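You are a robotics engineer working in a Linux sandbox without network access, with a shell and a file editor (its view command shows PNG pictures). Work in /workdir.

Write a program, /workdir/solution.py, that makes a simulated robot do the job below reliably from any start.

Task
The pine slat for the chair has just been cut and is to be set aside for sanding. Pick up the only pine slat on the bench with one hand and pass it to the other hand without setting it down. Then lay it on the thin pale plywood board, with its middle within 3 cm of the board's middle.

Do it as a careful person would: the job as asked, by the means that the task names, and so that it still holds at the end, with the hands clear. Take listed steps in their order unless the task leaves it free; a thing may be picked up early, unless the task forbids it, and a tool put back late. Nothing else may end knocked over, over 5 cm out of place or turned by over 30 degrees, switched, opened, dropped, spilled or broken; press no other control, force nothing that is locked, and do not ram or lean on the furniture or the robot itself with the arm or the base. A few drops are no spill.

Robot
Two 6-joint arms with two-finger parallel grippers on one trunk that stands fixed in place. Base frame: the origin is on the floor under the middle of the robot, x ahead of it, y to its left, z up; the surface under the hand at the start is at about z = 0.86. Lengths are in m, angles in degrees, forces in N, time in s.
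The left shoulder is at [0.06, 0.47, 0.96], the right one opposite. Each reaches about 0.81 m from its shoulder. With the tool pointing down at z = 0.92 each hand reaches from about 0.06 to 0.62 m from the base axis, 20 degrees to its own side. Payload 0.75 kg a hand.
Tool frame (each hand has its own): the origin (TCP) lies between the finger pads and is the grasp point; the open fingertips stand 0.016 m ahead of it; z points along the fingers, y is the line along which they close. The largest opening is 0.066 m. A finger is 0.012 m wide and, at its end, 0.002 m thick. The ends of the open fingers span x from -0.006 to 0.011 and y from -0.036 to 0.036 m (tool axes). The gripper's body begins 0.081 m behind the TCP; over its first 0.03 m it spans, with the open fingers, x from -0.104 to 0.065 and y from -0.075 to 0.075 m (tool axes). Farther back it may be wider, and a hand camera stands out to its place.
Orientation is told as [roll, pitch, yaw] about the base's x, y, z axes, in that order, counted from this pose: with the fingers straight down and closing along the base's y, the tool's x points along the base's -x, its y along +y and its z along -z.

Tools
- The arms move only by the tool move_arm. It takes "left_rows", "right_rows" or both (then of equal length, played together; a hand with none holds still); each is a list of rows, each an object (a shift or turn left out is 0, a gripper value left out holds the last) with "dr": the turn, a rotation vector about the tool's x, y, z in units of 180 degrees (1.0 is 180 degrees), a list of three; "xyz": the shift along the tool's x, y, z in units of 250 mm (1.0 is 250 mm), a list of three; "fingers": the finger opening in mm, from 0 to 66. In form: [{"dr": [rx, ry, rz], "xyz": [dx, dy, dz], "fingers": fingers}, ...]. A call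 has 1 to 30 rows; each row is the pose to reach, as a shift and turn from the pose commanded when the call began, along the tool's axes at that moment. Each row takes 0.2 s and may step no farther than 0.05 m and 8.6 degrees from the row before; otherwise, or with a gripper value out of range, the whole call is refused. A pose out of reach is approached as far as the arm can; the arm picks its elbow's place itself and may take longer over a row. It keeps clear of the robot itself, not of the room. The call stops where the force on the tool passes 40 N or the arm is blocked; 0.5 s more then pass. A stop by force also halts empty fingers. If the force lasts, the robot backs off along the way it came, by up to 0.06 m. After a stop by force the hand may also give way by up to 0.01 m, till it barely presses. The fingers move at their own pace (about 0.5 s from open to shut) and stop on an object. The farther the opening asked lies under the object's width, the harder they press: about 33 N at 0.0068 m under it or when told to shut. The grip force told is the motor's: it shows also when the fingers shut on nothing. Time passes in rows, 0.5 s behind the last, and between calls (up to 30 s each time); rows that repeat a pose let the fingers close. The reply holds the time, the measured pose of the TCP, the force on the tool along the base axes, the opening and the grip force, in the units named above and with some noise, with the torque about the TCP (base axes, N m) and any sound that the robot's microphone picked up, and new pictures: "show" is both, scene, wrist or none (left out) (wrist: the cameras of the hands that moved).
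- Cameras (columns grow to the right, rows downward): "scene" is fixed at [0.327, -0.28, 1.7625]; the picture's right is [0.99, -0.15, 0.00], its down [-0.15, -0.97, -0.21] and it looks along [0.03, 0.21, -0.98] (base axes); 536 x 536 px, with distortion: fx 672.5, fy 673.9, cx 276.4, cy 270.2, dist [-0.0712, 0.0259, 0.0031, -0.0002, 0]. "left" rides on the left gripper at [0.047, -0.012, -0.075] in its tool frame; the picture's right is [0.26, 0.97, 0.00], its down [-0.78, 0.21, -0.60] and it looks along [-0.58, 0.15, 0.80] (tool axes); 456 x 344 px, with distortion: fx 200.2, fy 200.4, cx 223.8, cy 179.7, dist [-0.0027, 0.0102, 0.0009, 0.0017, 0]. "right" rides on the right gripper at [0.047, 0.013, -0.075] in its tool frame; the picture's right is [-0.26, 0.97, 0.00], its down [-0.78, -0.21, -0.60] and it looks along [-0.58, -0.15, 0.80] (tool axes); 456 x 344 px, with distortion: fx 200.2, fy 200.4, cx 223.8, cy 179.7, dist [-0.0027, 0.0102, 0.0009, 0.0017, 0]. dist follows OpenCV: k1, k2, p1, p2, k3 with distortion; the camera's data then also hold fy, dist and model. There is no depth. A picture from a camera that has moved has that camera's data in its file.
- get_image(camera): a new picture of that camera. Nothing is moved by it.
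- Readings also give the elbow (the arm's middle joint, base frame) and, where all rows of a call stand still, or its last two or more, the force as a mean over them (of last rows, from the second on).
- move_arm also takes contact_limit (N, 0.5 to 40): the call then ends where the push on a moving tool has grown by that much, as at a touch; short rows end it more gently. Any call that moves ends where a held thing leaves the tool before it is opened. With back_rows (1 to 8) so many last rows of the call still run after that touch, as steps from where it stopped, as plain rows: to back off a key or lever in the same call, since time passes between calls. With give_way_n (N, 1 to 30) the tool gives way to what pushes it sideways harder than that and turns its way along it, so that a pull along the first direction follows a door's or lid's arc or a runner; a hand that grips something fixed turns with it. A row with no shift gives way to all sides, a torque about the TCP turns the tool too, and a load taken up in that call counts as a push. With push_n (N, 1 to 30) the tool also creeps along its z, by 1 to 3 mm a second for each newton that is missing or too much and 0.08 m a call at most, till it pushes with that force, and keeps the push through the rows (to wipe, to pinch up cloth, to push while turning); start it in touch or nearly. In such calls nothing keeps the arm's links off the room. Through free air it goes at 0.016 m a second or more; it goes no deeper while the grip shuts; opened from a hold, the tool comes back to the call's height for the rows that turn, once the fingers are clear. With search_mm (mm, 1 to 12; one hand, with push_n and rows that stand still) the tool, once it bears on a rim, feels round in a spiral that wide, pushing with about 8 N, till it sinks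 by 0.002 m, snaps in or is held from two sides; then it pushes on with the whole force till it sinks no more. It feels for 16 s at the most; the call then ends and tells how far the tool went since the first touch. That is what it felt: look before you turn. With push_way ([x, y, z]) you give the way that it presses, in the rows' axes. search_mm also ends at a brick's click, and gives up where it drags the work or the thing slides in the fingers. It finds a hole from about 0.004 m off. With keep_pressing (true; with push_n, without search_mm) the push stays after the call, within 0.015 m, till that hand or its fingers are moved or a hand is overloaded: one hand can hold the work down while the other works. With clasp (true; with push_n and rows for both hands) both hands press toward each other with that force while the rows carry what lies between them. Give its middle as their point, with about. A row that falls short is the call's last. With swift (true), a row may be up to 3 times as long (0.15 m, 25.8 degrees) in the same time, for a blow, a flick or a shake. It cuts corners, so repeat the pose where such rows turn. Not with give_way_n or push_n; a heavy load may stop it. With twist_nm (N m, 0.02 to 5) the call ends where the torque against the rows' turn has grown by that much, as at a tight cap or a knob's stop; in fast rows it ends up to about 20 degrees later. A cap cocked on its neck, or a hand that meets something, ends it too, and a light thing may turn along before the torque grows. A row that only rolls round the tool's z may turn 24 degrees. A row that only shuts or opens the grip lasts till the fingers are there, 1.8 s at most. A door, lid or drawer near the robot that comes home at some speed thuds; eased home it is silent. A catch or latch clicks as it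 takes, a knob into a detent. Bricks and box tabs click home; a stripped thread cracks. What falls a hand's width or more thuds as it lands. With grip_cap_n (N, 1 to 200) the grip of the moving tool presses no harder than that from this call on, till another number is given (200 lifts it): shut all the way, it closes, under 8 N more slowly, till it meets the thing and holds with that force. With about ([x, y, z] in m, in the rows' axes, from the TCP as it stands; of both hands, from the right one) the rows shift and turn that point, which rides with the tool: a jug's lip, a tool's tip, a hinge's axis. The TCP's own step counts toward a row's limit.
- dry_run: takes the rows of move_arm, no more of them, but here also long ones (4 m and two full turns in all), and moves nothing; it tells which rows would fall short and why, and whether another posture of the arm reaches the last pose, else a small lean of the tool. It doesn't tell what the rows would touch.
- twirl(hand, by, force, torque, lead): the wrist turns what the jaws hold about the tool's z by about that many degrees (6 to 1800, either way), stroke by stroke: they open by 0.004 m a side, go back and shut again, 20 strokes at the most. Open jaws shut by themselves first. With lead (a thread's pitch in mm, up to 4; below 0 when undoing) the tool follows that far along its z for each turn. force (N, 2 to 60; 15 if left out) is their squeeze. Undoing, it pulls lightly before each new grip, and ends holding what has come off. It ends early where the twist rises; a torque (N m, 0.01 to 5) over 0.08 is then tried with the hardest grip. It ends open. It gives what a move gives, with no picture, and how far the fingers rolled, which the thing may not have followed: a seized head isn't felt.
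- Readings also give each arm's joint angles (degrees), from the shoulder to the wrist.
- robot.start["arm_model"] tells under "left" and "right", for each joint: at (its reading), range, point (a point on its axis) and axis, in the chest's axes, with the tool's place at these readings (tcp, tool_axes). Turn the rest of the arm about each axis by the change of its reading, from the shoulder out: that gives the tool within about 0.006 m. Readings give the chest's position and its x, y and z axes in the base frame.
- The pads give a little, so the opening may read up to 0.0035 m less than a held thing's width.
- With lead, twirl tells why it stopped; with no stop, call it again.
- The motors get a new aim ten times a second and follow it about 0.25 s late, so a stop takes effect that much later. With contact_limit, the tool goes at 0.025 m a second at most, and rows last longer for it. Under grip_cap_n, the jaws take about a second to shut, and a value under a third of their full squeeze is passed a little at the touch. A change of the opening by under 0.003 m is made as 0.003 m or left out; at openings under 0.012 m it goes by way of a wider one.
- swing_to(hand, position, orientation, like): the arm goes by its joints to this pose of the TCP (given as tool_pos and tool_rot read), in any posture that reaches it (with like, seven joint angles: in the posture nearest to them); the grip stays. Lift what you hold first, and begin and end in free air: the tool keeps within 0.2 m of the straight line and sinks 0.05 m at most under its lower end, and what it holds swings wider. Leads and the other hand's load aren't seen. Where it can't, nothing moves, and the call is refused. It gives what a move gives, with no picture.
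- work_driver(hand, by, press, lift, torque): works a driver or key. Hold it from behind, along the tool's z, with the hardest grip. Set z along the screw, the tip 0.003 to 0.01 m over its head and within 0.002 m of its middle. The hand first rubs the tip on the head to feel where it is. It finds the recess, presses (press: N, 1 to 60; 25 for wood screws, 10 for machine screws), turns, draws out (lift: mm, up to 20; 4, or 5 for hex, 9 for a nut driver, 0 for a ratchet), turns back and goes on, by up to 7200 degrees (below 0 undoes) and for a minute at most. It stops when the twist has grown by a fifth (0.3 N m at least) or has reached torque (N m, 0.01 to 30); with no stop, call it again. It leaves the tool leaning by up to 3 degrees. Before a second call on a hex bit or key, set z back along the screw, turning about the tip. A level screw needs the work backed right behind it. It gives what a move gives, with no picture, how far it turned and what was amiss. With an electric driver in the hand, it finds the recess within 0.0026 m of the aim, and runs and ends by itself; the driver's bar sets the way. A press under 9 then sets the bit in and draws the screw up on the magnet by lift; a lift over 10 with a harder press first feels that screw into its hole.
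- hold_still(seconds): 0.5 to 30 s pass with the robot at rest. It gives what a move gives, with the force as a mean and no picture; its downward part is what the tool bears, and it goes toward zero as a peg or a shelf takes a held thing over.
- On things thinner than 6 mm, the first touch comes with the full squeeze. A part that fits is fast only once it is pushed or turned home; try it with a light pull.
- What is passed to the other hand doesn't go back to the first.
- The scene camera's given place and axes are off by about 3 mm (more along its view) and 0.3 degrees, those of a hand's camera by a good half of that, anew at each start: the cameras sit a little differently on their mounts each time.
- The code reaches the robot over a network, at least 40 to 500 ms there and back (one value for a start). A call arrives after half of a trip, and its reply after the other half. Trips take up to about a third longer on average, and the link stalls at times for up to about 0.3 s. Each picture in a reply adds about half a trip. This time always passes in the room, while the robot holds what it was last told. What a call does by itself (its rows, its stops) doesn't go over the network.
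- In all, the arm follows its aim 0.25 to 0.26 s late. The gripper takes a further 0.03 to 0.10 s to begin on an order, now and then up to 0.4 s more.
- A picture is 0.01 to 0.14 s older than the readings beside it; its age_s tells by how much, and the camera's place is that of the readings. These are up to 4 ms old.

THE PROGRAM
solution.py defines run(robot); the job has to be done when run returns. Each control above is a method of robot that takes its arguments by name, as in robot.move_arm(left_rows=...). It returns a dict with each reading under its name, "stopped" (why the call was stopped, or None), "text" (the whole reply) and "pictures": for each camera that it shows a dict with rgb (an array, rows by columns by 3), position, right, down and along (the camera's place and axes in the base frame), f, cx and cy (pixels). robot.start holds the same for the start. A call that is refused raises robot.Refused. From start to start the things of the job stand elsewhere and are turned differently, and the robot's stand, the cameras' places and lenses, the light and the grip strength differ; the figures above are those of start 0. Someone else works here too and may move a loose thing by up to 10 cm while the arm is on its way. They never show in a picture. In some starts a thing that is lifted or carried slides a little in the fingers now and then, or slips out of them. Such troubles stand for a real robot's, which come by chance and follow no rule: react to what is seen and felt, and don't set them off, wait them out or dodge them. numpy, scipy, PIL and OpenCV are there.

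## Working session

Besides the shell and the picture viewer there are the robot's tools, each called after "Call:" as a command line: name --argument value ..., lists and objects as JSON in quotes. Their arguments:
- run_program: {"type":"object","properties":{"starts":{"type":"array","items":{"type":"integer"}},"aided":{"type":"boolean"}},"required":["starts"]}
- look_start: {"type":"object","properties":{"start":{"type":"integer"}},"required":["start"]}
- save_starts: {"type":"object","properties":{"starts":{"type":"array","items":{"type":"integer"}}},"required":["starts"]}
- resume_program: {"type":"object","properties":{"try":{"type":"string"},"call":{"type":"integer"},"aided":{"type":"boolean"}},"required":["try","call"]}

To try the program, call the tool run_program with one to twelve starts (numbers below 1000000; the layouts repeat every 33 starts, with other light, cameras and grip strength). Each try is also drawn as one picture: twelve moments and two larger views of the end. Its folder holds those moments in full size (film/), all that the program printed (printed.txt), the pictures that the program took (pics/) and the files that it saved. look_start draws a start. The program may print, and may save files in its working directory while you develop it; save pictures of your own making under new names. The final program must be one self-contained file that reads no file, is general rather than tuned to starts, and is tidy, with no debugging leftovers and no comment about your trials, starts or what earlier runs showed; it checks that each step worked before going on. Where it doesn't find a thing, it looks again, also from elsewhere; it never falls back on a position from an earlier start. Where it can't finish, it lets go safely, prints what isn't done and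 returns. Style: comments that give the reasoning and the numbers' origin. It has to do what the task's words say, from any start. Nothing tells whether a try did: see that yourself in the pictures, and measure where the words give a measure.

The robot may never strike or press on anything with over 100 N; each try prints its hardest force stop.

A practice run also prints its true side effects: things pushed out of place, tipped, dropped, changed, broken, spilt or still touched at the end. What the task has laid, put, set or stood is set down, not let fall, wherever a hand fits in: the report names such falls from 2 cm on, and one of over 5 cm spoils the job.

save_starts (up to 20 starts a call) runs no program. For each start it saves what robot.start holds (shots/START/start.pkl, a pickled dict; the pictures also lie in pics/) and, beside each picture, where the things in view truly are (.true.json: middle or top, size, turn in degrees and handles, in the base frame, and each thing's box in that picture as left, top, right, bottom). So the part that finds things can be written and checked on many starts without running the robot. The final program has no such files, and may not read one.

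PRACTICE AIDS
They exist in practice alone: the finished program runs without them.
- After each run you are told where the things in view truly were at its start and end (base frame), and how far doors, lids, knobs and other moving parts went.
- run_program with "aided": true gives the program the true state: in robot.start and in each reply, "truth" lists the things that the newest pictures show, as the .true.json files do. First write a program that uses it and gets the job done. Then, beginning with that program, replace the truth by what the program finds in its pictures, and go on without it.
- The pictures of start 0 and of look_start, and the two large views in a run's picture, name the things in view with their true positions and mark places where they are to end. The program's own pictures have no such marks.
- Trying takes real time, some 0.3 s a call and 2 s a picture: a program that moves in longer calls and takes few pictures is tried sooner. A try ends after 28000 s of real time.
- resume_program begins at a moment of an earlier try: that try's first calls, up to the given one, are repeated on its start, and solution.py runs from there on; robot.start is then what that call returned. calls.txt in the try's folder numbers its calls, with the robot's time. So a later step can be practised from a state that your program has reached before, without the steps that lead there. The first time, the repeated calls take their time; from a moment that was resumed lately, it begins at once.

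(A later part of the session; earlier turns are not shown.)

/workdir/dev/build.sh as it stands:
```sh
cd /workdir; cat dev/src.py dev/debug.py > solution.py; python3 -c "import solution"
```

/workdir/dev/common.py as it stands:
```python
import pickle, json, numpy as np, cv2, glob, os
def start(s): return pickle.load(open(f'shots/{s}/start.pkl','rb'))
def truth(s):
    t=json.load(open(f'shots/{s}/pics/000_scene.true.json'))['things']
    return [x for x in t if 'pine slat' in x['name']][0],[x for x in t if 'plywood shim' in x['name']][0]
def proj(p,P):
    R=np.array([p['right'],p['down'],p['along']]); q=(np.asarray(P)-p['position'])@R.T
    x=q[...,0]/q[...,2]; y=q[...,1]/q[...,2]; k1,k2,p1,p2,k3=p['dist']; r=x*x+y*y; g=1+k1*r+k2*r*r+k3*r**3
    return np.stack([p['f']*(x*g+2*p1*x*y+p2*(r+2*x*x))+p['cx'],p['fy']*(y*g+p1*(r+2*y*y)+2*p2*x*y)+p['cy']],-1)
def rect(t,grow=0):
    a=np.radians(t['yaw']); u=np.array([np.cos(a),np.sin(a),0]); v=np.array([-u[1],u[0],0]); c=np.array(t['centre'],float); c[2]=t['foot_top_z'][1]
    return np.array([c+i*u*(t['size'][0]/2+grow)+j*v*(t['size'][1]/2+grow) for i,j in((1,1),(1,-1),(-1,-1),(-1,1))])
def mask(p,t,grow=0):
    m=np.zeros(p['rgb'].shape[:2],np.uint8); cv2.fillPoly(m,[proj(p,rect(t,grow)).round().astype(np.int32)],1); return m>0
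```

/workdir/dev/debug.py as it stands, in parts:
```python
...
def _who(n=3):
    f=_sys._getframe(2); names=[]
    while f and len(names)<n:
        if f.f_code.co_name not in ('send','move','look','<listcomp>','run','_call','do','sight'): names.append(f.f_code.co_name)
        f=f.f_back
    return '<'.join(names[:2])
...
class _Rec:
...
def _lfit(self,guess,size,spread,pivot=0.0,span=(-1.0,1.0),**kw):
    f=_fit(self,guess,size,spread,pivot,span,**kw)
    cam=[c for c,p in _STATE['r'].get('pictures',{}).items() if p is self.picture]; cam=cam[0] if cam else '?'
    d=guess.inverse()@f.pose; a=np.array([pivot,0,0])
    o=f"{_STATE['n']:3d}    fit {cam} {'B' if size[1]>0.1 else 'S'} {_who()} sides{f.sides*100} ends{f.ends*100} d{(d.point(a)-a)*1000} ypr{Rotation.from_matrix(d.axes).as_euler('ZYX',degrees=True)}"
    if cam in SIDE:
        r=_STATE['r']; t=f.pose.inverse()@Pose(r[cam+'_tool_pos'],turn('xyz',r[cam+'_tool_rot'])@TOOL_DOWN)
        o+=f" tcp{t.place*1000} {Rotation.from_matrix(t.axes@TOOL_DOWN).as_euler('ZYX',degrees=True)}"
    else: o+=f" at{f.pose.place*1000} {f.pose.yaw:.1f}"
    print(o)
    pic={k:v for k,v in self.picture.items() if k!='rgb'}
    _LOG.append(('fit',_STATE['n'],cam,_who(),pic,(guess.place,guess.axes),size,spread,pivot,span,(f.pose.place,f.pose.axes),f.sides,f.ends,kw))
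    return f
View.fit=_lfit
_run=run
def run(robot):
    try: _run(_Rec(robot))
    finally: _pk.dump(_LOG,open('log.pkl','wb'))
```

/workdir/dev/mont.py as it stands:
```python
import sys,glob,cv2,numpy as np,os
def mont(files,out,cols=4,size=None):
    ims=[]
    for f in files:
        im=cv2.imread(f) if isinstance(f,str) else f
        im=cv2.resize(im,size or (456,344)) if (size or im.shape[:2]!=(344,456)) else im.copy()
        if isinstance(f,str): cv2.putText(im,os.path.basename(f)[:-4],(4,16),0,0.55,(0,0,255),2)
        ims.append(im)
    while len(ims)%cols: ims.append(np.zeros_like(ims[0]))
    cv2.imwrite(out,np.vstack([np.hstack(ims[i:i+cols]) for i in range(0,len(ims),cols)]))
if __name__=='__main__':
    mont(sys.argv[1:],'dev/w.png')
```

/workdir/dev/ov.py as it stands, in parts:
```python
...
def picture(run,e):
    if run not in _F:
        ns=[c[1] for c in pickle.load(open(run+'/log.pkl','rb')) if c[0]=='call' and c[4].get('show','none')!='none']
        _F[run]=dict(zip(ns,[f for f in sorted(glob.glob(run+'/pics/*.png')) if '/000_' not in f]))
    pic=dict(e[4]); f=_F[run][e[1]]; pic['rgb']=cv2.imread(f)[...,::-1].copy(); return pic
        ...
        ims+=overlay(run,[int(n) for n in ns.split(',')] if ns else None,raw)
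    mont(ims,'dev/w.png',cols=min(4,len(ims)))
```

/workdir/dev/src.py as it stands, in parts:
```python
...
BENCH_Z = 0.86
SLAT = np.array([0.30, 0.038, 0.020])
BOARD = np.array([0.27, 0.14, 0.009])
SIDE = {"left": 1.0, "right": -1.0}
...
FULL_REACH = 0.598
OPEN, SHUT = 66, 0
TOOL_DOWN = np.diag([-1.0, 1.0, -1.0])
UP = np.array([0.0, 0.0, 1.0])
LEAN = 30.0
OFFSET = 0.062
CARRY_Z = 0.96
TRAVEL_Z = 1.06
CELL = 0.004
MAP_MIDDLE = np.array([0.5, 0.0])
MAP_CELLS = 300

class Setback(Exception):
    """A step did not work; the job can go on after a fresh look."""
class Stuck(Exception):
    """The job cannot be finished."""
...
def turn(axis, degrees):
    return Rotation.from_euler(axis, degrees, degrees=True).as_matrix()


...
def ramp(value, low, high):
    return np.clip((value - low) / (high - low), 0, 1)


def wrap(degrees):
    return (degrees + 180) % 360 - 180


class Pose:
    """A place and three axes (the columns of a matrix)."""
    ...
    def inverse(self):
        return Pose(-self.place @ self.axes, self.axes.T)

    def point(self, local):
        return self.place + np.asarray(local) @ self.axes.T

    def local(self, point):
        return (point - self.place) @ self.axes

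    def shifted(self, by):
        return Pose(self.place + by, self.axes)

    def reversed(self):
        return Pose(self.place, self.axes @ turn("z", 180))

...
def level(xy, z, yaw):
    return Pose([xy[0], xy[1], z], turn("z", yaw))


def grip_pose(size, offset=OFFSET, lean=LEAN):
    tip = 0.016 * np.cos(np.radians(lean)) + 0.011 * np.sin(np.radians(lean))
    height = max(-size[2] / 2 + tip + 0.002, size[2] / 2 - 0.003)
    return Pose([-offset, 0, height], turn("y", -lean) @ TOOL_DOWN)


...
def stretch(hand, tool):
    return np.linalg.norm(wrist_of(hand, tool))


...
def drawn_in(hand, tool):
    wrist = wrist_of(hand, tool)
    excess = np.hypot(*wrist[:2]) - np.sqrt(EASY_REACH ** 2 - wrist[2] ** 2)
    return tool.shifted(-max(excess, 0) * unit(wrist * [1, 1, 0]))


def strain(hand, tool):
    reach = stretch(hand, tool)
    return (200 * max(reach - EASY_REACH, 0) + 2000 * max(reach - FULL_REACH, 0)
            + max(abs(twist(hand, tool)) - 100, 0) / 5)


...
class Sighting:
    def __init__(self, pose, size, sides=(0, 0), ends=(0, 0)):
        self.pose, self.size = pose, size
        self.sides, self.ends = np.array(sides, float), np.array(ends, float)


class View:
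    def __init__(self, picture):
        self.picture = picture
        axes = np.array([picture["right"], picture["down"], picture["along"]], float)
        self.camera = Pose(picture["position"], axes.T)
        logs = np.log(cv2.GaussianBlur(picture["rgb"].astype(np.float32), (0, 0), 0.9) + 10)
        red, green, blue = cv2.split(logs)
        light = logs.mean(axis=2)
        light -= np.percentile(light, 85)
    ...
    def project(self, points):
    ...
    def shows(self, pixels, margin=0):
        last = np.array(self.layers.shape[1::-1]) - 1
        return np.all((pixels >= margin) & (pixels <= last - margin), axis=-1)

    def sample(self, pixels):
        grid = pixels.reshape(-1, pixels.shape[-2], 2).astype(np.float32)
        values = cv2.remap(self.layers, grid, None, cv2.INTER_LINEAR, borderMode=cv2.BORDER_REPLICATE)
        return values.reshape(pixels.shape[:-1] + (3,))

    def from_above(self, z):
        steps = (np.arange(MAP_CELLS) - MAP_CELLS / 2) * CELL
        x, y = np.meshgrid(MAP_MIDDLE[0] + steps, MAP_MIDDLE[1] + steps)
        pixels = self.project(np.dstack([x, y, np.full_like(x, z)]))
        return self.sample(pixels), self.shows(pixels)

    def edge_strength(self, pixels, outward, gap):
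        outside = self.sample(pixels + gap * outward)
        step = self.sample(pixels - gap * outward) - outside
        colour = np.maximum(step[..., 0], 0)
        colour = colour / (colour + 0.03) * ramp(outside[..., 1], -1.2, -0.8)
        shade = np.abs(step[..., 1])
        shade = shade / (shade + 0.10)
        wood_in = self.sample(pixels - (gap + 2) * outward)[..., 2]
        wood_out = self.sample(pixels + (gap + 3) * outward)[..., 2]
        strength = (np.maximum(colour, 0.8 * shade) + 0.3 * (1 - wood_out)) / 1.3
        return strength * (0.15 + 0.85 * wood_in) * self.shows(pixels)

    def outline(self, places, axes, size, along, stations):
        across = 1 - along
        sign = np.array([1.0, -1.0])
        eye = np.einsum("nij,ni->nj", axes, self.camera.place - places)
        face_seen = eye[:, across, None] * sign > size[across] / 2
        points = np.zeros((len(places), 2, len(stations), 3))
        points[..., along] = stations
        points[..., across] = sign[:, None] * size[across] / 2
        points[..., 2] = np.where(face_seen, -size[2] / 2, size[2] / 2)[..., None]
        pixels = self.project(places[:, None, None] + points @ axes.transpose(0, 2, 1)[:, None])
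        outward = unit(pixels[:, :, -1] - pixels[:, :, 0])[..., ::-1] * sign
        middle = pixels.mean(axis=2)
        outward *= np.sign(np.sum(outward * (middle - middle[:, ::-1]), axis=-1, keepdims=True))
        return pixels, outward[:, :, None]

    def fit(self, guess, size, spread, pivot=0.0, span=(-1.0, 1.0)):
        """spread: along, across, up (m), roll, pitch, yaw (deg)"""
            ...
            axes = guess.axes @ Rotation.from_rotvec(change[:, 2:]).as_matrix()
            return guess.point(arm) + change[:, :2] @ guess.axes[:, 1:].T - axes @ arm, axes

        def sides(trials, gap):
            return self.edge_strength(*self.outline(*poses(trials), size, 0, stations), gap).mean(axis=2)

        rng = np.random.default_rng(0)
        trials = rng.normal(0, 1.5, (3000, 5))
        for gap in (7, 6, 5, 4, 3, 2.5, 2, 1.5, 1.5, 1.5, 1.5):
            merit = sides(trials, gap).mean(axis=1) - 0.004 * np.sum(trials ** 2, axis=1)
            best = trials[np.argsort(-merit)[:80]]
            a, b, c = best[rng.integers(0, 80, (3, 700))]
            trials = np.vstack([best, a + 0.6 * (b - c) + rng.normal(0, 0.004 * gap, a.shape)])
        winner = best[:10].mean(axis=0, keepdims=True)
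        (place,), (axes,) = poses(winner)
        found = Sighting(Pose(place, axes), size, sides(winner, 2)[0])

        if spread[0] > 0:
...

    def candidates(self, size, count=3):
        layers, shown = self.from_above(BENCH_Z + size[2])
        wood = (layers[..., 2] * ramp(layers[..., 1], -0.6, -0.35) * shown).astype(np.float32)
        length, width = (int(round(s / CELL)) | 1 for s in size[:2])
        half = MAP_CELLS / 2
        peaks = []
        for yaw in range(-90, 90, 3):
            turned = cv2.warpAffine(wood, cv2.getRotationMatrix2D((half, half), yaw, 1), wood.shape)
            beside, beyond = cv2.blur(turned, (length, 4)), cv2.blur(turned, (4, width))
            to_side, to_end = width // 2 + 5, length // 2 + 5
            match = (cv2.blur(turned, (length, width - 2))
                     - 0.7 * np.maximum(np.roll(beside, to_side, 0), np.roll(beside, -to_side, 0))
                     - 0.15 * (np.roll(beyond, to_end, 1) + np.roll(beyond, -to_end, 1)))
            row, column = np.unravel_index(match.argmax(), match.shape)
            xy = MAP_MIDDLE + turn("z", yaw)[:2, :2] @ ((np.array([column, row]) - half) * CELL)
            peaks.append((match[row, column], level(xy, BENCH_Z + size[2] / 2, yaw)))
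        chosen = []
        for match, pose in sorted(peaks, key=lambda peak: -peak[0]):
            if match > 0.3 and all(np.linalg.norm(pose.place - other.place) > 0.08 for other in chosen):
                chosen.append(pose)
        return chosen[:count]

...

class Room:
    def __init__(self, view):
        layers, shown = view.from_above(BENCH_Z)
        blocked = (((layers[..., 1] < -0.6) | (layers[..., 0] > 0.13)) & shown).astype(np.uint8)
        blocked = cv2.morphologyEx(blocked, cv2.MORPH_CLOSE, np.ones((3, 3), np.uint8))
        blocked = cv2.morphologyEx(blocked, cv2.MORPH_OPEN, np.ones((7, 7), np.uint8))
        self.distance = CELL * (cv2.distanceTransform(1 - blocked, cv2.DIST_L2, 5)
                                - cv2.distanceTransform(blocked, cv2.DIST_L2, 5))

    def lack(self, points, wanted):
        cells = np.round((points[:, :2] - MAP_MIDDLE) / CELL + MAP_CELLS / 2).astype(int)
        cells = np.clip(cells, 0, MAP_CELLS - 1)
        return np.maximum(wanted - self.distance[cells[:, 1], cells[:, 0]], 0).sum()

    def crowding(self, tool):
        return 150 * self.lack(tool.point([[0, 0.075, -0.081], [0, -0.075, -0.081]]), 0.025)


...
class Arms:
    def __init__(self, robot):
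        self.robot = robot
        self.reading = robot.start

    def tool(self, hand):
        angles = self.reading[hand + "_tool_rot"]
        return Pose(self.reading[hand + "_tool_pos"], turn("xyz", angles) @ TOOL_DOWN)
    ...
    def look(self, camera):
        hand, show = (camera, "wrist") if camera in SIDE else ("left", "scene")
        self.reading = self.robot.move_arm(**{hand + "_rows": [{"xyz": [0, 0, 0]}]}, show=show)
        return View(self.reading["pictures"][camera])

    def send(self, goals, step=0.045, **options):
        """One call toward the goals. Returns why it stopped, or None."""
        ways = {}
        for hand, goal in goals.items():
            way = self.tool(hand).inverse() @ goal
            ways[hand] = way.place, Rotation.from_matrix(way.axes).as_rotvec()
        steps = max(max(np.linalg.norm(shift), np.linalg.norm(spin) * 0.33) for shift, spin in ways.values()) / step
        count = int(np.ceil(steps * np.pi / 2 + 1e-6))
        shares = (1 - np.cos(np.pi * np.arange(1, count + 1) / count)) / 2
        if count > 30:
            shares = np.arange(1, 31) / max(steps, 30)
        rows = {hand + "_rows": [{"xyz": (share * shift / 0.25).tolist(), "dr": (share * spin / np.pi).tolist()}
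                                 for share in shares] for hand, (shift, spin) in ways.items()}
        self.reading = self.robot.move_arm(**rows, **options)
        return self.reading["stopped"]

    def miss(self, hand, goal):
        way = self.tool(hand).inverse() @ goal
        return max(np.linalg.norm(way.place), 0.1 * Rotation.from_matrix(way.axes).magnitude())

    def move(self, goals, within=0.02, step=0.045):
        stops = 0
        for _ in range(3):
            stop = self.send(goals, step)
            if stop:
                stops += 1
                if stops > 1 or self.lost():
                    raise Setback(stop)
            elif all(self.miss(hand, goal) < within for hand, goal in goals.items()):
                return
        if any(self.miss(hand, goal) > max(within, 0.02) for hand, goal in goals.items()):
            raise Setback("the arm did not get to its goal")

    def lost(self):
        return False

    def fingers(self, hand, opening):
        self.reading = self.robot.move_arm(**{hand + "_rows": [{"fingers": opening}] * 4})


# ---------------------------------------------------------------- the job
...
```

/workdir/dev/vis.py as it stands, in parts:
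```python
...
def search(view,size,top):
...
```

```bash
cd /workdir; python3 - <<'E'
s=open('dev/src.py').read()
def rep(a,b):
    global s
    assert s.count(a)==1,(s.count(a),a)
    s=s.replace(a,b)
def between(a,b,new):
    global s
    i=s.index(a); j=s.index(b,i) if b else len(s)
    s=s[:i]+new+s[j:]
rep("CELL = 0.004\nMAP_MIDDLE = np.array([0.5, 0.0])\nMAP_CELLS = 300","CELL = 0.003\nMAP_MIDDLE = np.array([0.5, 0.0])\nMAP_CELLS = 380")
between("    def edge_strength","    def outline",'''    def edge_strength(self, pixels, outward, gap):
        inside, outside = self.sample(pixels - gap * outward), self.sample(pixels + gap * outward)
        wood_in = self.sample(pixels - (gap + 2) * outward)[..., 2]
        wood_out = self.sample(pixels + (gap + 3) * outward)[..., 2]
        strength = wood_edge(inside, outside, wood_in, wood_out)
        hidden = ramp(-np.minimum(inside[..., 1], outside[..., 1]), 1.0, 1.4)
        return (strength * (1 - hidden) + 0.3 * hidden) * self.shows(pixels)

''')
rep("class View:",'''def wood_edge(inside, outside, wood_in, wood_out):
    colour = np.maximum(inside[..., 0] - outside[..., 0], 0)
    shade = np.abs(inside[..., 1] - outside[..., 1])
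    step = np.maximum(colour / (colour + 0.03), 0.8 * shade / (shade + 0.10))
    return (step + 0.3 * (1 - wood_out)) / 1.3 * (0.15 + 0.85 * wood_in)


class View:''')
rep('''        for gap in (7, 6, 5, 4, 3, 2.5, 2, 1.5, 1.5, 1.5, 1.5):
            merit = sides(trials, gap).mean(axis=1) - 0.004''','''        coarse = (7, 6, 5, 4, 3) if np.count_nonzero(scale) > 2 else ()
        for gap in coarse + (2.5, 2, 1.5, 1.5, 1.5, 1.5):
            merit = np.sqrt(sides(trials, gap).prod(axis=1)) - 0.004''')
between("    def candidates","class Room",'''    def candidates(self, size, count=5):
        layers, shown = self.from_above(BENCH_Z + size[2])
        layers[~shown] = 0
        length, width = (int(round(s / CELL)) for s in size[:2])
        half = MAP_CELLS / 2
        peaks = []
        for yaw in range(-90, 90, 2):
            turned = cv2.warpAffine(layers, cv2.getRotationMatrix2D((half, half), yaw, 1), shown.shape)
            found = []
            for axis, run, offset in ((0, (length, 1), width // 2), (1, (1, width), length // 2)):
                mean = cv2.blur(turned, (5, 1) if axis == 0 else (1, 5))
                for sign in (1, -1):
                    inside, outside, deep, far = (np.roll(mean, sign * cells, axis) for cells in (1, -1, 2, -2))
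                    edge = cv2.blur(wood_edge(inside, outside, deep[..., 2], far[..., 2]), run)
                    edge = cv2.dilate(edge, np.ones((3, 1) if axis == 0 else (1, 3)))
                    found.append(np.roll(edge, -sign * offset, axis))
            match = (np.sqrt(np.abs(found[0] * found[1])) + 0.2 * (found[2] + found[3])) * cv2.blur(turned[..., 2], (length, width))
            row, column = np.unravel_index(match.argmax(), match.shape)
            xy = MAP_MIDDLE + turn("z", yaw)[:2, :2] @ ((np.array([column, row]) - half) * CELL)
            peaks.append((match[row, column], level(xy, BENCH_Z + size[2] / 2, yaw)))
        peaks.sort(key=lambda peak: -peak[0])
        return [pose for _, pose in peaks[:count]]

    def find(self, size):
        fits = [self.fit(pose, size, (0.008, 0.004, 0, 0, 0, 2)) for pose in self.candidates(size)]
        return max(fits, key=Sighting.quality)


''')
rep("        self.sides, self.ends = np.array(sides, float), np.array(ends, float)\n",'''        self.sides, self.ends = np.array(sides, float), np.array(ends, float)

    def quality(self):
        return 0.7 * np.sqrt(self.sides.prod()) + 0.3 * self.ends.mean()
''')
between("class Room","    def lack",'''class Room:
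    def __init__(self, view, board):
        layers, shown = view.from_above(BENCH_Z)
        steps = (np.arange(MAP_CELLS) - MAP_CELLS / 2) * CELL
        x, y = np.meshgrid(MAP_MIDDLE[0] + steps, MAP_MIDDLE[1] + steps)
        on_board = np.all(np.abs(board.local(np.dstack([x, y, x]))[..., :2]) < BOARD[:2] / 2, axis=-1)
        darker = np.median(layers[on_board & shown, 1]) - layers[..., 1]
        blocked = (((darker > 0.27) | (layers[..., 0] > 0.13)) & shown & ~on_board).astype(np.uint8)
        blocked = cv2.morphologyEx(blocked, cv2.MORPH_CLOSE, np.ones((3, 3), np.uint8))
        blocked = cv2.morphologyEx(blocked, cv2.MORPH_OPEN, np.ones((11, 11), np.uint8))
        self.distance = CELL * (cv2.distanceTransform(1 - blocked, cv2.DIST_L2, 5)
                                - cv2.distanceTransform(blocked, cv2.DIST_L2, 5))

''')
rep("[0, -0.075, -0.081]]), 0.025)","[0, -0.075, -0.081]]), 0.022)")
between("    def send(",None,'''    def send(self, goals, step=0.045, **options):
        """One call toward the goals. Returns why it stopped, or None."""
        ways = {}
        for hand, goal in goals.items():
            way = self.tool(hand).inverse() @ goal
            ways[hand] = way.place, Rotation.from_matrix(way.axes).as_rotvec()
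        steps = max(max(np.linalg.norm(shift), np.linalg.norm(spin) * 0.33) for shift, spin in ways.values()) / step
        paces = [1.0] if steps <= 0.5 else [0.3, 0.7] + [1.0] * int(np.ceil(max(steps - 2, 0))) + [0.7, 0.3]
        shares = (np.cumsum(paces) / np.sum(paces))[:30]
        rows = {hand + "_rows": [{"xyz": (share * shift / 0.25).tolist(), "dr": (share * spin / np.pi).tolist()}
                                 for share in shares] for hand, (shift, spin) in ways.items()}
        self.reading = self.robot.move_arm(**rows, **options)
        self.check_load()
        return self.reading["stopped"]

    def miss(self, hand, goal):
        way = self.tool(hand).inverse() @ goal
        return max(np.linalg.norm(way.place), 0.1 * Rotation.from_matrix(way.axes).magnitude())

    def move(self, goals, within=0.02, step=0.045):
        stops = 0
        for _ in range(3):
            stop = self.send(goals, step)
            if stop:
                stops += 1
                if stops > 1:
                    raise Setback(stop)
            elif all(self.miss(hand, goal) < within for hand, goal in goals.items()):
                return
        if any(self.miss(hand, goal) > max(within, 0.02) for hand, goal in goals.items()):
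            raise Setback("the arm did not get to its goal")

    def grips(self, hand, width):
        return abs(self.width(hand) - width) < 0.006

    def check_load(self):
        if self.holder and not self.grips(self.holder, self.held_width):
            self.holder = None
            raise Setback("the slat has slipped out of the fingers")

    def fingers(self, hand, opening):
        self.reading = self.robot.move_arm(**{hand + "_rows": [{"fingers": opening}] * 4})


# ---------------------------------------------------------------- the job

class Job:
    def __init__(self, robot):
        self.arms = Arms(robot)
        self.size = SLAT
        self.grip = None
        self.board = None
        self.room = None
        self.giver = self.taker = None
        self.passed = False
        self.laid = False
        self.refused_yaws = []

    # -- looking round

    def park(self, hands, aside=0.0):
        arms = self.arms
        rise = {hand: drawn_in(hand, arms.tool(hand).shifted(UP * (TRAVEL_Z - arms.tool(hand).place[2])))
                for hand in hands if arms.tool(hand).place[2] < TRAVEL_Z - 0.02}
        if rise:
            arms.move(rise, within=0.03)
        places = {hand: Pose([0.29 - aside / 2, SIDE[hand] * (0.40 + aside), 1.10], TOOL_DOWN) for hand in hands}
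        places = {hand: place for hand, place in places.items() if arms.miss(hand, place) > 0.04}
        if places:
            arms.move(places, within=0.04)

    def survey(self):
        for aside in (0.0, 0.0, 0.12):
            self.park(SIDE, aside)
            view = self.arms.look("scene")
            board, slat = view.find(BOARD), view.find(SLAT)
            if slat.quality() < 0.62:
                on_edge = view.find(SLAT[[0, 2, 1]])
                slat = on_edge if on_edge.quality() > slat.quality() + 0.1 else slat
            if board.quality() > 0.5 and slat.quality() > 0.4:
                self.board, self.room, self.size = board.pose, Room(view, board.pose), slat.size
                return slat.pose
        raise Stuck("the slat and the board were not both found")

    # -- gripping

    def sight(self, hand, slat, grip, spread, span):
        seen = self.arms.look(hand).fit(slat, self.size, spread, grip.place[0], span)
        self.arms.check_load()
        if seen.sides.min() < 0.3 or seen.sides.mean() < 0.38:
            raise Setback(f"the {hand} hand's camera does not show the slat where it should be")
        return seen

    def take(self, hand, slat, grip):
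        arms = self.arms
        span = (-1.0, 0.04 if arms.holder else 1.0)
        standoff = slat @ Pose([-0.155, 0, grip.place[2] + 0.07], grip.axes)
        arms.move({hand: drawn_in(hand, standoff.shifted(UP * max(TRAVEL_Z - standoff.place[2], 0)))}, within=0.04)
        arms.move({hand: standoff}, within=0.012)
        seen = self.sight(hand, slat, grip, (0.015, 0.012, 0.010, 2, 4, 4), span)
        if arms.holder:
            grip = grip.shifted([-max(slat.local(seen.pose.place)[0] - 0.008, 0), 0, 0])
        elif seen.ends.min() < 0.25:
            raise Setback("the slat's ends are not where they were")
        slat = seen.pose
        for height, leeway in ((0.035, 0.005), (0.0, 0.008)):
            aim = grip.shifted([-0.3 * height, 0, height])
            for _ in range(4):
                if arms.send({hand: slat @ aim}, step=0.025):
                    raise Setback(f"the {hand} hand was stopped on its way to the slat")
                seen = self.sight(hand, slat, grip, (0.010, 0.005, 0.004, 1.5, 2.5, 2), span)
                slat = seen.pose.shifted(seen.pose.axes[:, 0] * seen.pose.local(slat.place)[0])
                error = slat.local(arms.tool(hand).place) - aim.place
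                if abs(error[0]) < 0.01 and abs(error[1]) < leeway and abs(error[2]) < 0.003 + height / 5:
                    break
            else:
                raise Setback(f"the {hand} hand does not come to rest round the slat")
        arms.fingers(hand, SHUT)
        if not arms.grips(hand, self.size[1]):
            raise Setback(f"the {hand} hand did not get hold of the slat")
        arms.holder, arms.held_width = hand, self.size[1]
        self.grip = Pose([slat.local(arms.tool(hand).place)[0], 0, grip.place[2]], grip.axes)

    def regard_grip(self):
        hand = self.arms.holder
        view = self.arms.look(hand)
        self.arms.check_load()
        tool = self.arms.tool(hand)
        seen = view.fit(tool @ self.grip.inverse(), self.size, (0.01, 0.0015, 0.003, 1.5, 5, 1), self.grip.place[0])
        if seen.sides.min() > 0.35:
            grip = seen.pose.inverse() @ tool
            self.grip = Pose([self.grip.place[0], *grip.place[1:]], grip.axes)

    def carry(self, slat, within=0.012, grip=None):
        self.arms.move({self.arms.holder: slat @ (grip or self.grip)}, within, step=0.03)

    def pick(self, hand, slat):
        options = [(pose, grip_pose(self.size, offset, lean), abs(offset - OFFSET) * 60 + abs(lean - LEAN) / 6)
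                   for pose in (slat, slat.reversed()) for offset in (0.05, OFFSET, 0.075, 0.09)
                   for lean in (LEAN, 35, 40)]
        slat, grip, _ = min(options, key=lambda o: o[2] + strain(hand, o[0] @ o[1]) + self.room.crowding(o[0] @ o[1]))
        if stretch(hand, slat @ grip) > FULL_REACH + 0.005:
            raise Stuck(f"the slat is out of the {hand} hand's reach")
        self.take(hand, slat, grip)
        self.laid = False
        tool = self.arms.tool(hand)
        self.arms.move({hand: drawn_in(hand, tool.shifted(UP * (CARRY_Z - slat.place[2])))}, step=0.02)
        self.regard_grip()

    def let_go(self, hand):
        arms = self.arms
        if arms.holder == hand:
            arms.holder = None
        for _ in range(3):
            if arms.width(hand) < 0.063:
                arms.fingers(hand, OPEN)
        tool = arms.tool(hand)
        if tool.place[2] < TRAVEL_Z - 0.02:
            arms.move({hand: drawn_in(hand, tool.shifted(-0.04 * tool.axes[:, 2] + 0.04 * UP))}, within=0.03, step=0.02)

    # -- the handover

    def meeting_place(self, grip):
        side = SIDE[self.taker]
        wished = self.board.place[:2] - [0, 0.14 * side]

        def cost(slat):
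            ends = slat.point(np.outer([-0.5, 0, 0.5], self.size * [1, 0, 0]))
            return (strain(self.giver, slat @ self.grip) + strain(self.taker, (slat.reversed() @ grip).shifted(0.03 * UP))
                    + 40 * self.room.lack(ends, 0.06) + 20 * np.linalg.norm(slat.place[:2] - wished))

        return min((level((x, y), CARRY_Z, 90 * side) for x in np.arange(0.30, 0.55, 0.01)
                    for y in np.arange(-0.2, 0.2, 0.01)), key=cost)

    def hand_over(self):
        grip = grip_pose(self.size)
        meeting = self.meeting_place(grip)
        self.carry(meeting)
        self.regard_grip()
        if self.arms.miss(self.giver, meeting @ self.grip) > 0.012:
            self.carry(meeting)
        self.take(self.taker, (self.arms.tool(self.giver) @ self.grip.inverse()).reversed(), grip)
        self.passed = True
        self.let_go(self.giver)
        self.park([self.giver])
        self.regard_grip()

    # -- laying down

    def resting_place(self):
        hand = self.arms.holder
        z = BENCH_Z + BOARD[2] + self.size[2] / 2

        def cost(option):
            slat, untidiness = option
            tool = slat @ self.grip
            refused = sum(max(15 - abs(wrap(slat.yaw - yaw)), 0) for yaw in self.refused_yaws)
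            return untidiness + strain(hand, tool) + self.room.crowding(tool) + refused

        return min(((level(self.board.point([0, shift, 0]), z, self.board.yaw + end + askew), abs(askew) / 10 + abs(shift) * 120)
                    for end in (0, 180) for askew in np.arange(-90, 90, 2.5) for shift in (-0.006, 0, 0.006)), key=cost)[0]

    def board_unmoved(self, view):
        seen = view.fit(self.board, BOARD, (0.005, 0.004, 0, 0, 0, 2))
        return (np.sqrt(seen.sides.prod()) > 0.4 and seen.ends.max() > 0.35
                and np.linalg.norm(seen.pose.place - self.board.place) < 0.008)

    def find_board_again(self):
        hand = self.arms.holder
        for aside in (0.0, 0.12):
            self.park([hand], aside)
            view = self.arms.look("scene")
            board = view.find(BOARD)
            if board.quality() > 0.5:
                self.board, self.room = board.pose, Room(view, board.pose)
                return
        raise Stuck("the board was not found")

    def slat_from_above(self, view, guess):
        seen = view.fit(guess, self.size, (0.015, 0.010, 0, 0, 0, 3.5), self.grip.place[0], span=(0.0, 1.0))
        return seen.pose if seen.sides.min() > 0.25 else guess

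    def touch_down(self, tool):
        arms, hand = self.arms, self.arms.holder
        for _ in range(3):
            arms.send({hand: tool.shifted(-0.025 * UP)}, step=0.005, contact_limit=7)
            if arms.tool(hand).place[2] < tool.place[2] + 0.008:
                return True
        return False

    def lay_down(self):
        arms, hand = self.arms, self.arms.holder
        goal = self.resting_place()
        arms.move({hand: drawn_in(hand, goal.shifted(UP * max(CARRY_Z - goal.place[2], arms.tool(hand).place[2] - 0.90)) @ self.grip)}, step=0.03)
        self.carry(goal.shifted(0.04 * UP), within=0.008)
        view = arms.look("scene")
        arms.check_load()
        if not self.board_unmoved(view):
            self.find_board_again()
            return
        grip = self.slat_from_above(view, arms.tool(hand) @ self.grip.inverse()).inverse() @ arms.tool(hand)
        for _ in range(3):
            self.carry(goal.shifted(0.033 * UP), 0.005, grip)
            if not self.touch_down(goal @ grip):
                self.refused_yaws.append(goal.yaw)
                raise Setback("the hand met something above the board")
            view = arms.look("scene")
            arms.check_load()
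            slat = arms.tool(hand) @ grip.inverse()
            slat = self.slat_from_above(view, level(slat.place, goal.place[2], slat.yaw))
            if not self.board_unmoved(view):
                raise Setback("the board has moved")
            if np.linalg.norm((slat.place - self.board.place)[:2]) < 0.016:
                break
            grip = slat.inverse() @ arms.tool(hand)
        self.let_go(hand)
        self.laid = True

    def in_place(self, slat):
        return self.laid and np.linalg.norm((slat.place - self.board.place)[:2]) < 0.025

    def recover(self):
        arms = self.arms
        for hand in SIDE:
            if hand != arms.holder:
                self.let_go(hand)
                self.park([hand])
        if arms.holder:
            tool = arms.tool(arms.holder)
            arms.move({arms.holder: drawn_in(arms.holder, tool.shifted(UP * max(CARRY_Z + 0.01 - tool.place[2], 0)))}, step=0.02)
            self.regard_grip()

    def advance(self):
        if not self.arms.holder:
            slat = self.survey()
            if self.in_place(slat):
                return True
            if not self.passed:
                self.giver, self.taker = ("right", "left") if slat.place[1] < self.board.place[1] + 0.1 else ("left", "right")
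            self.pick(self.taker if self.passed else self.giver, slat)
        if not self.passed:
            self.hand_over()
        self.lay_down()
        return False

    def do(self):
        troubled = False
        for _ in range(12):
            try:
                if troubled:
                    self.recover()
                    troubled = False
                if self.advance():
                    return
            except Setback as setback:
                print("Setback:", setback)
                troubled = True
        raise Stuck("too many setbacks")


def run(robot):
    try:
        Job(robot).do()
        print("Done.")
    except Stuck as trouble:
        print("Not done:", trouble)
''')
rep("        self.reading = robot.start\n","        self.reading = robot.start\n        self.holder = None\n        self.held_width = 0.0\n")
open('dev/src.py','w').write(s)
s=open('dev/debug.py').read()
s=s.replace("    print(o)\n    pic=","    if not _who().startswith('find'): print(o)\n    pic=")
s=s.replace("_run=run\n","""_find=View.find
def _lfind(self,size):
    f=_find(self,size); print(f"{_STATE['n']:3d}    find {size*1000} q{f.quality():.2f} sides{f.sides*100} ends{f.ends*100} at{f.pose.place*1000} {f.pose.yaw:.1f}"); return f
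View.find=_lfind
_run=run
""")
s=s.replace("    try: _run(_Rec(robot))\n    finally: _pk.dump(_LOG,open('log.pkl','wb'))","""    import contextlib
    with open('trace.txt','w') as _f, contextlib.redirect_stdout(_f):
        try: _run(_Rec(robot))
        finally: _pk.dump(_LOG,open('log.pkl','wb'))
    for l in open('trace.txt'):
        if l.startswith(('Setback','Not done','Done')): print(l.strip()[:150])""")
open('dev/debug.py','w').write(s)
E
cat > dev/t3.py <<'E'
import sys,time; sys.path.insert(0,'dev')
from common import *
from src import *
from mont import mont
import ov
np.set_printoptions(precision=2,suppress=True,linewidth=200)
ims=[]; Q=[]
for s in range(40):
    v=View(start(s)['pictures']['scene']); o=f'{s:2d}'; bad=False
    t0=time.time(); q=[]
    for t,size in zip(truth(s),(SLAT,BOARD)):
        b=v.find(size); e=(b.pose.place-t['centre'])[:2]*1000; q.append(b.quality())
        o+=f" | {b.quality():.2f} {b.sides} {b.ends} err {e.round(0)}"; bad|=np.abs(e).max()>14 or b.quality()<0.66
    Q.append(q)
    if bad: print(o,'%.1fs'%(time.time()-t0))
    if s in (2,3,5,12,13,14,18,19,20,24,26,30):
        r=Room(v,b.pose); px=v.project(np.dstack([*np.meshgrid(*[m+(np.arange(MAP_CELLS)-MAP_CELLS/2)*CELL for m in MAP_MIDDLE]),np.full((MAP_CELLS,)*2,.86)])).astype(np.float32)
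        im=cv2.remap(v.picture['rgb'][...,::-1].copy(),px,None,1); im[np.abs(r.distance)<0.004]=(0,0,255); ims.append(im[60:330,70:300][::-1])
print(np.median(Q,0))
mont(ims,'dev/w.png',6,(253,297))
log=pickle.load(open('runs/005_start16/log.pkl','rb'))
for e in log:
    if e[0]=='fit' and e[1]>=39:
        v=View(ov.picture('runs/005_start16',e)); f=v.fit(Pose(*e[5]),*e[6:10]); print(e[1],e[2],f.sides,f.ends,f.pose.place*1000,Rotation.from_matrix(Pose(*e[5]).axes.T@f.pose.axes).as_euler('ZYX',degrees=True))
for sz in (SLAT,SLAT[[0,2,1]]):
    f=v.find(sz); print(f.quality(),f.sides,f.ends,f.pose.place)
E
python3 dev/t3.py
```

```text
 0 | 0.69 [0.67 0.79] [0.72 0.47] err [-4.  7.] | 0.61 [0.75 0.47] [0.71 0.58] err [-3.  5.] 4.7s
10 | 0.63 [0.74 0.73] [0.73 0.08] err [ 3. -1.] | 0.72 [0.73 0.69] [0.75 0.71] err [ 3. -2.] 3.8s
15 | 0.50 [0.45 0.47] [0.76 0.39] err [ 0. -2.] | 0.74 [0.76 0.76] [0.72 0.69] err [ 0. -1.] 3.6s
22 | 0.59 [0.48 0.59] [0.74 0.75] err [-3.  1.] | 0.53 [0.76 0.25] [0.72 0.75] err [-4.  2.] 3.6s
[0.74 0.74]
39 left [0.61 0.52] [0. 0.] [458.08  61.93 913.96] [-0.36  3.16 -1.23]
40 scene [0.4  0.47] [0.75 0.22] [458.27  47.43 914.29] [-1.05  0.   -0.  ]
40 scene [0.68 0.71] [0.54 0.16] [459.01  60.05 864.5 ] [0.13 0.   0.  ]
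45 left [0.46 0.5 ] [0. 0.] [461.33  56.43 870.82] [-0.83  3.81 -1.3 ]
46 scene [0.46 0.46] [0.77 0.23] [460.88  40.22 879.  ] [-2.46  0.    0.  ]
53 scene [0.45 0.45] [0.77 0.68] [459.41  38.54 879.  ] [-2.22  0.    0.  ]
53 scene [0.75 0.75] [0.51 0.5 ] [458.    58.03 864.5 ] [1.19 0.   0.  ]
0.5238308820562412 [0.45 0.44] [0.75 0.65] [0.46 0.04 0.87]
0.43035879584681347 [0.31 0.66] [0.04 0.72] [0.48 0.   0.88]
```

View /workdir/dev/w.png

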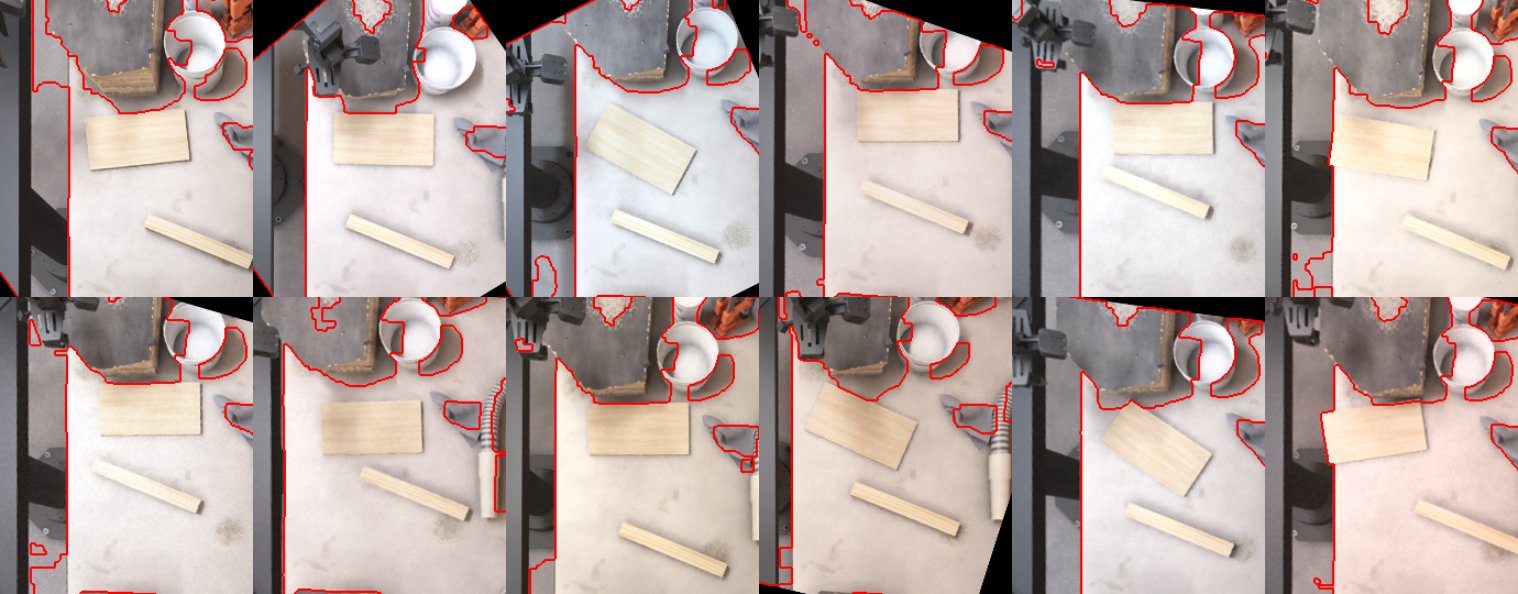

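```bash
cd /workdir; sh dev/build.sh; cat > dev/res.py <<'E'
import sys,glob,pickle,re,numpy as np
lo=int(sys.argv[1]); hi=int(sys.argv[2]) if len(sys.argv)>2 else 9999
for run in sorted(glob.glob('runs/*')):
    if not lo<=int(run.split('/')[1].split('_')[0])<=hi: continue
    tr=open(run+'/trace.txt').read().splitlines()
    log=pickle.load(open(run+'/log.pkl','rb')); calls=[e for e in log if e[0]=='call']
    t=calls[-1][5].get('truth') or []; o=''
    s=[x for x in t if 'pine slat' in x['name']]; b=[x for x in t if 'plywood shim' in x['name']]
    if s and b: o=f"true {((np.array(s[0]['centre'])-b[0]['centre'])*1000).round(0)} askew {(s[0]['yaw']-b[0]['yaw'])%180-90:.0f} tilt {s[0]['tilt']}"
    f=[l for l in tr if ' find ' in l][-2:]; q=[re.search(r'q([\d.]+)',l).group(1) for l in f]
    F=max(np.linalg.norm(c[5][h+'_contact_force']) for c in calls for h in('left','right'))
    stops=[f"{c[1]}:{c[5]['stopped'][-60:] if 'changed by as much' not in c[5]['stopped'] else 'touch'}" for c in calls if c[5]['stopped']]
    print(run[5:],len(calls),'calls',o,'q',q,'Fmax %.0f'%F,stops,[l[:70] for l in tr if l.startswith(('Setback','Not done','Done'))])
E
```

```text
(no output)
```

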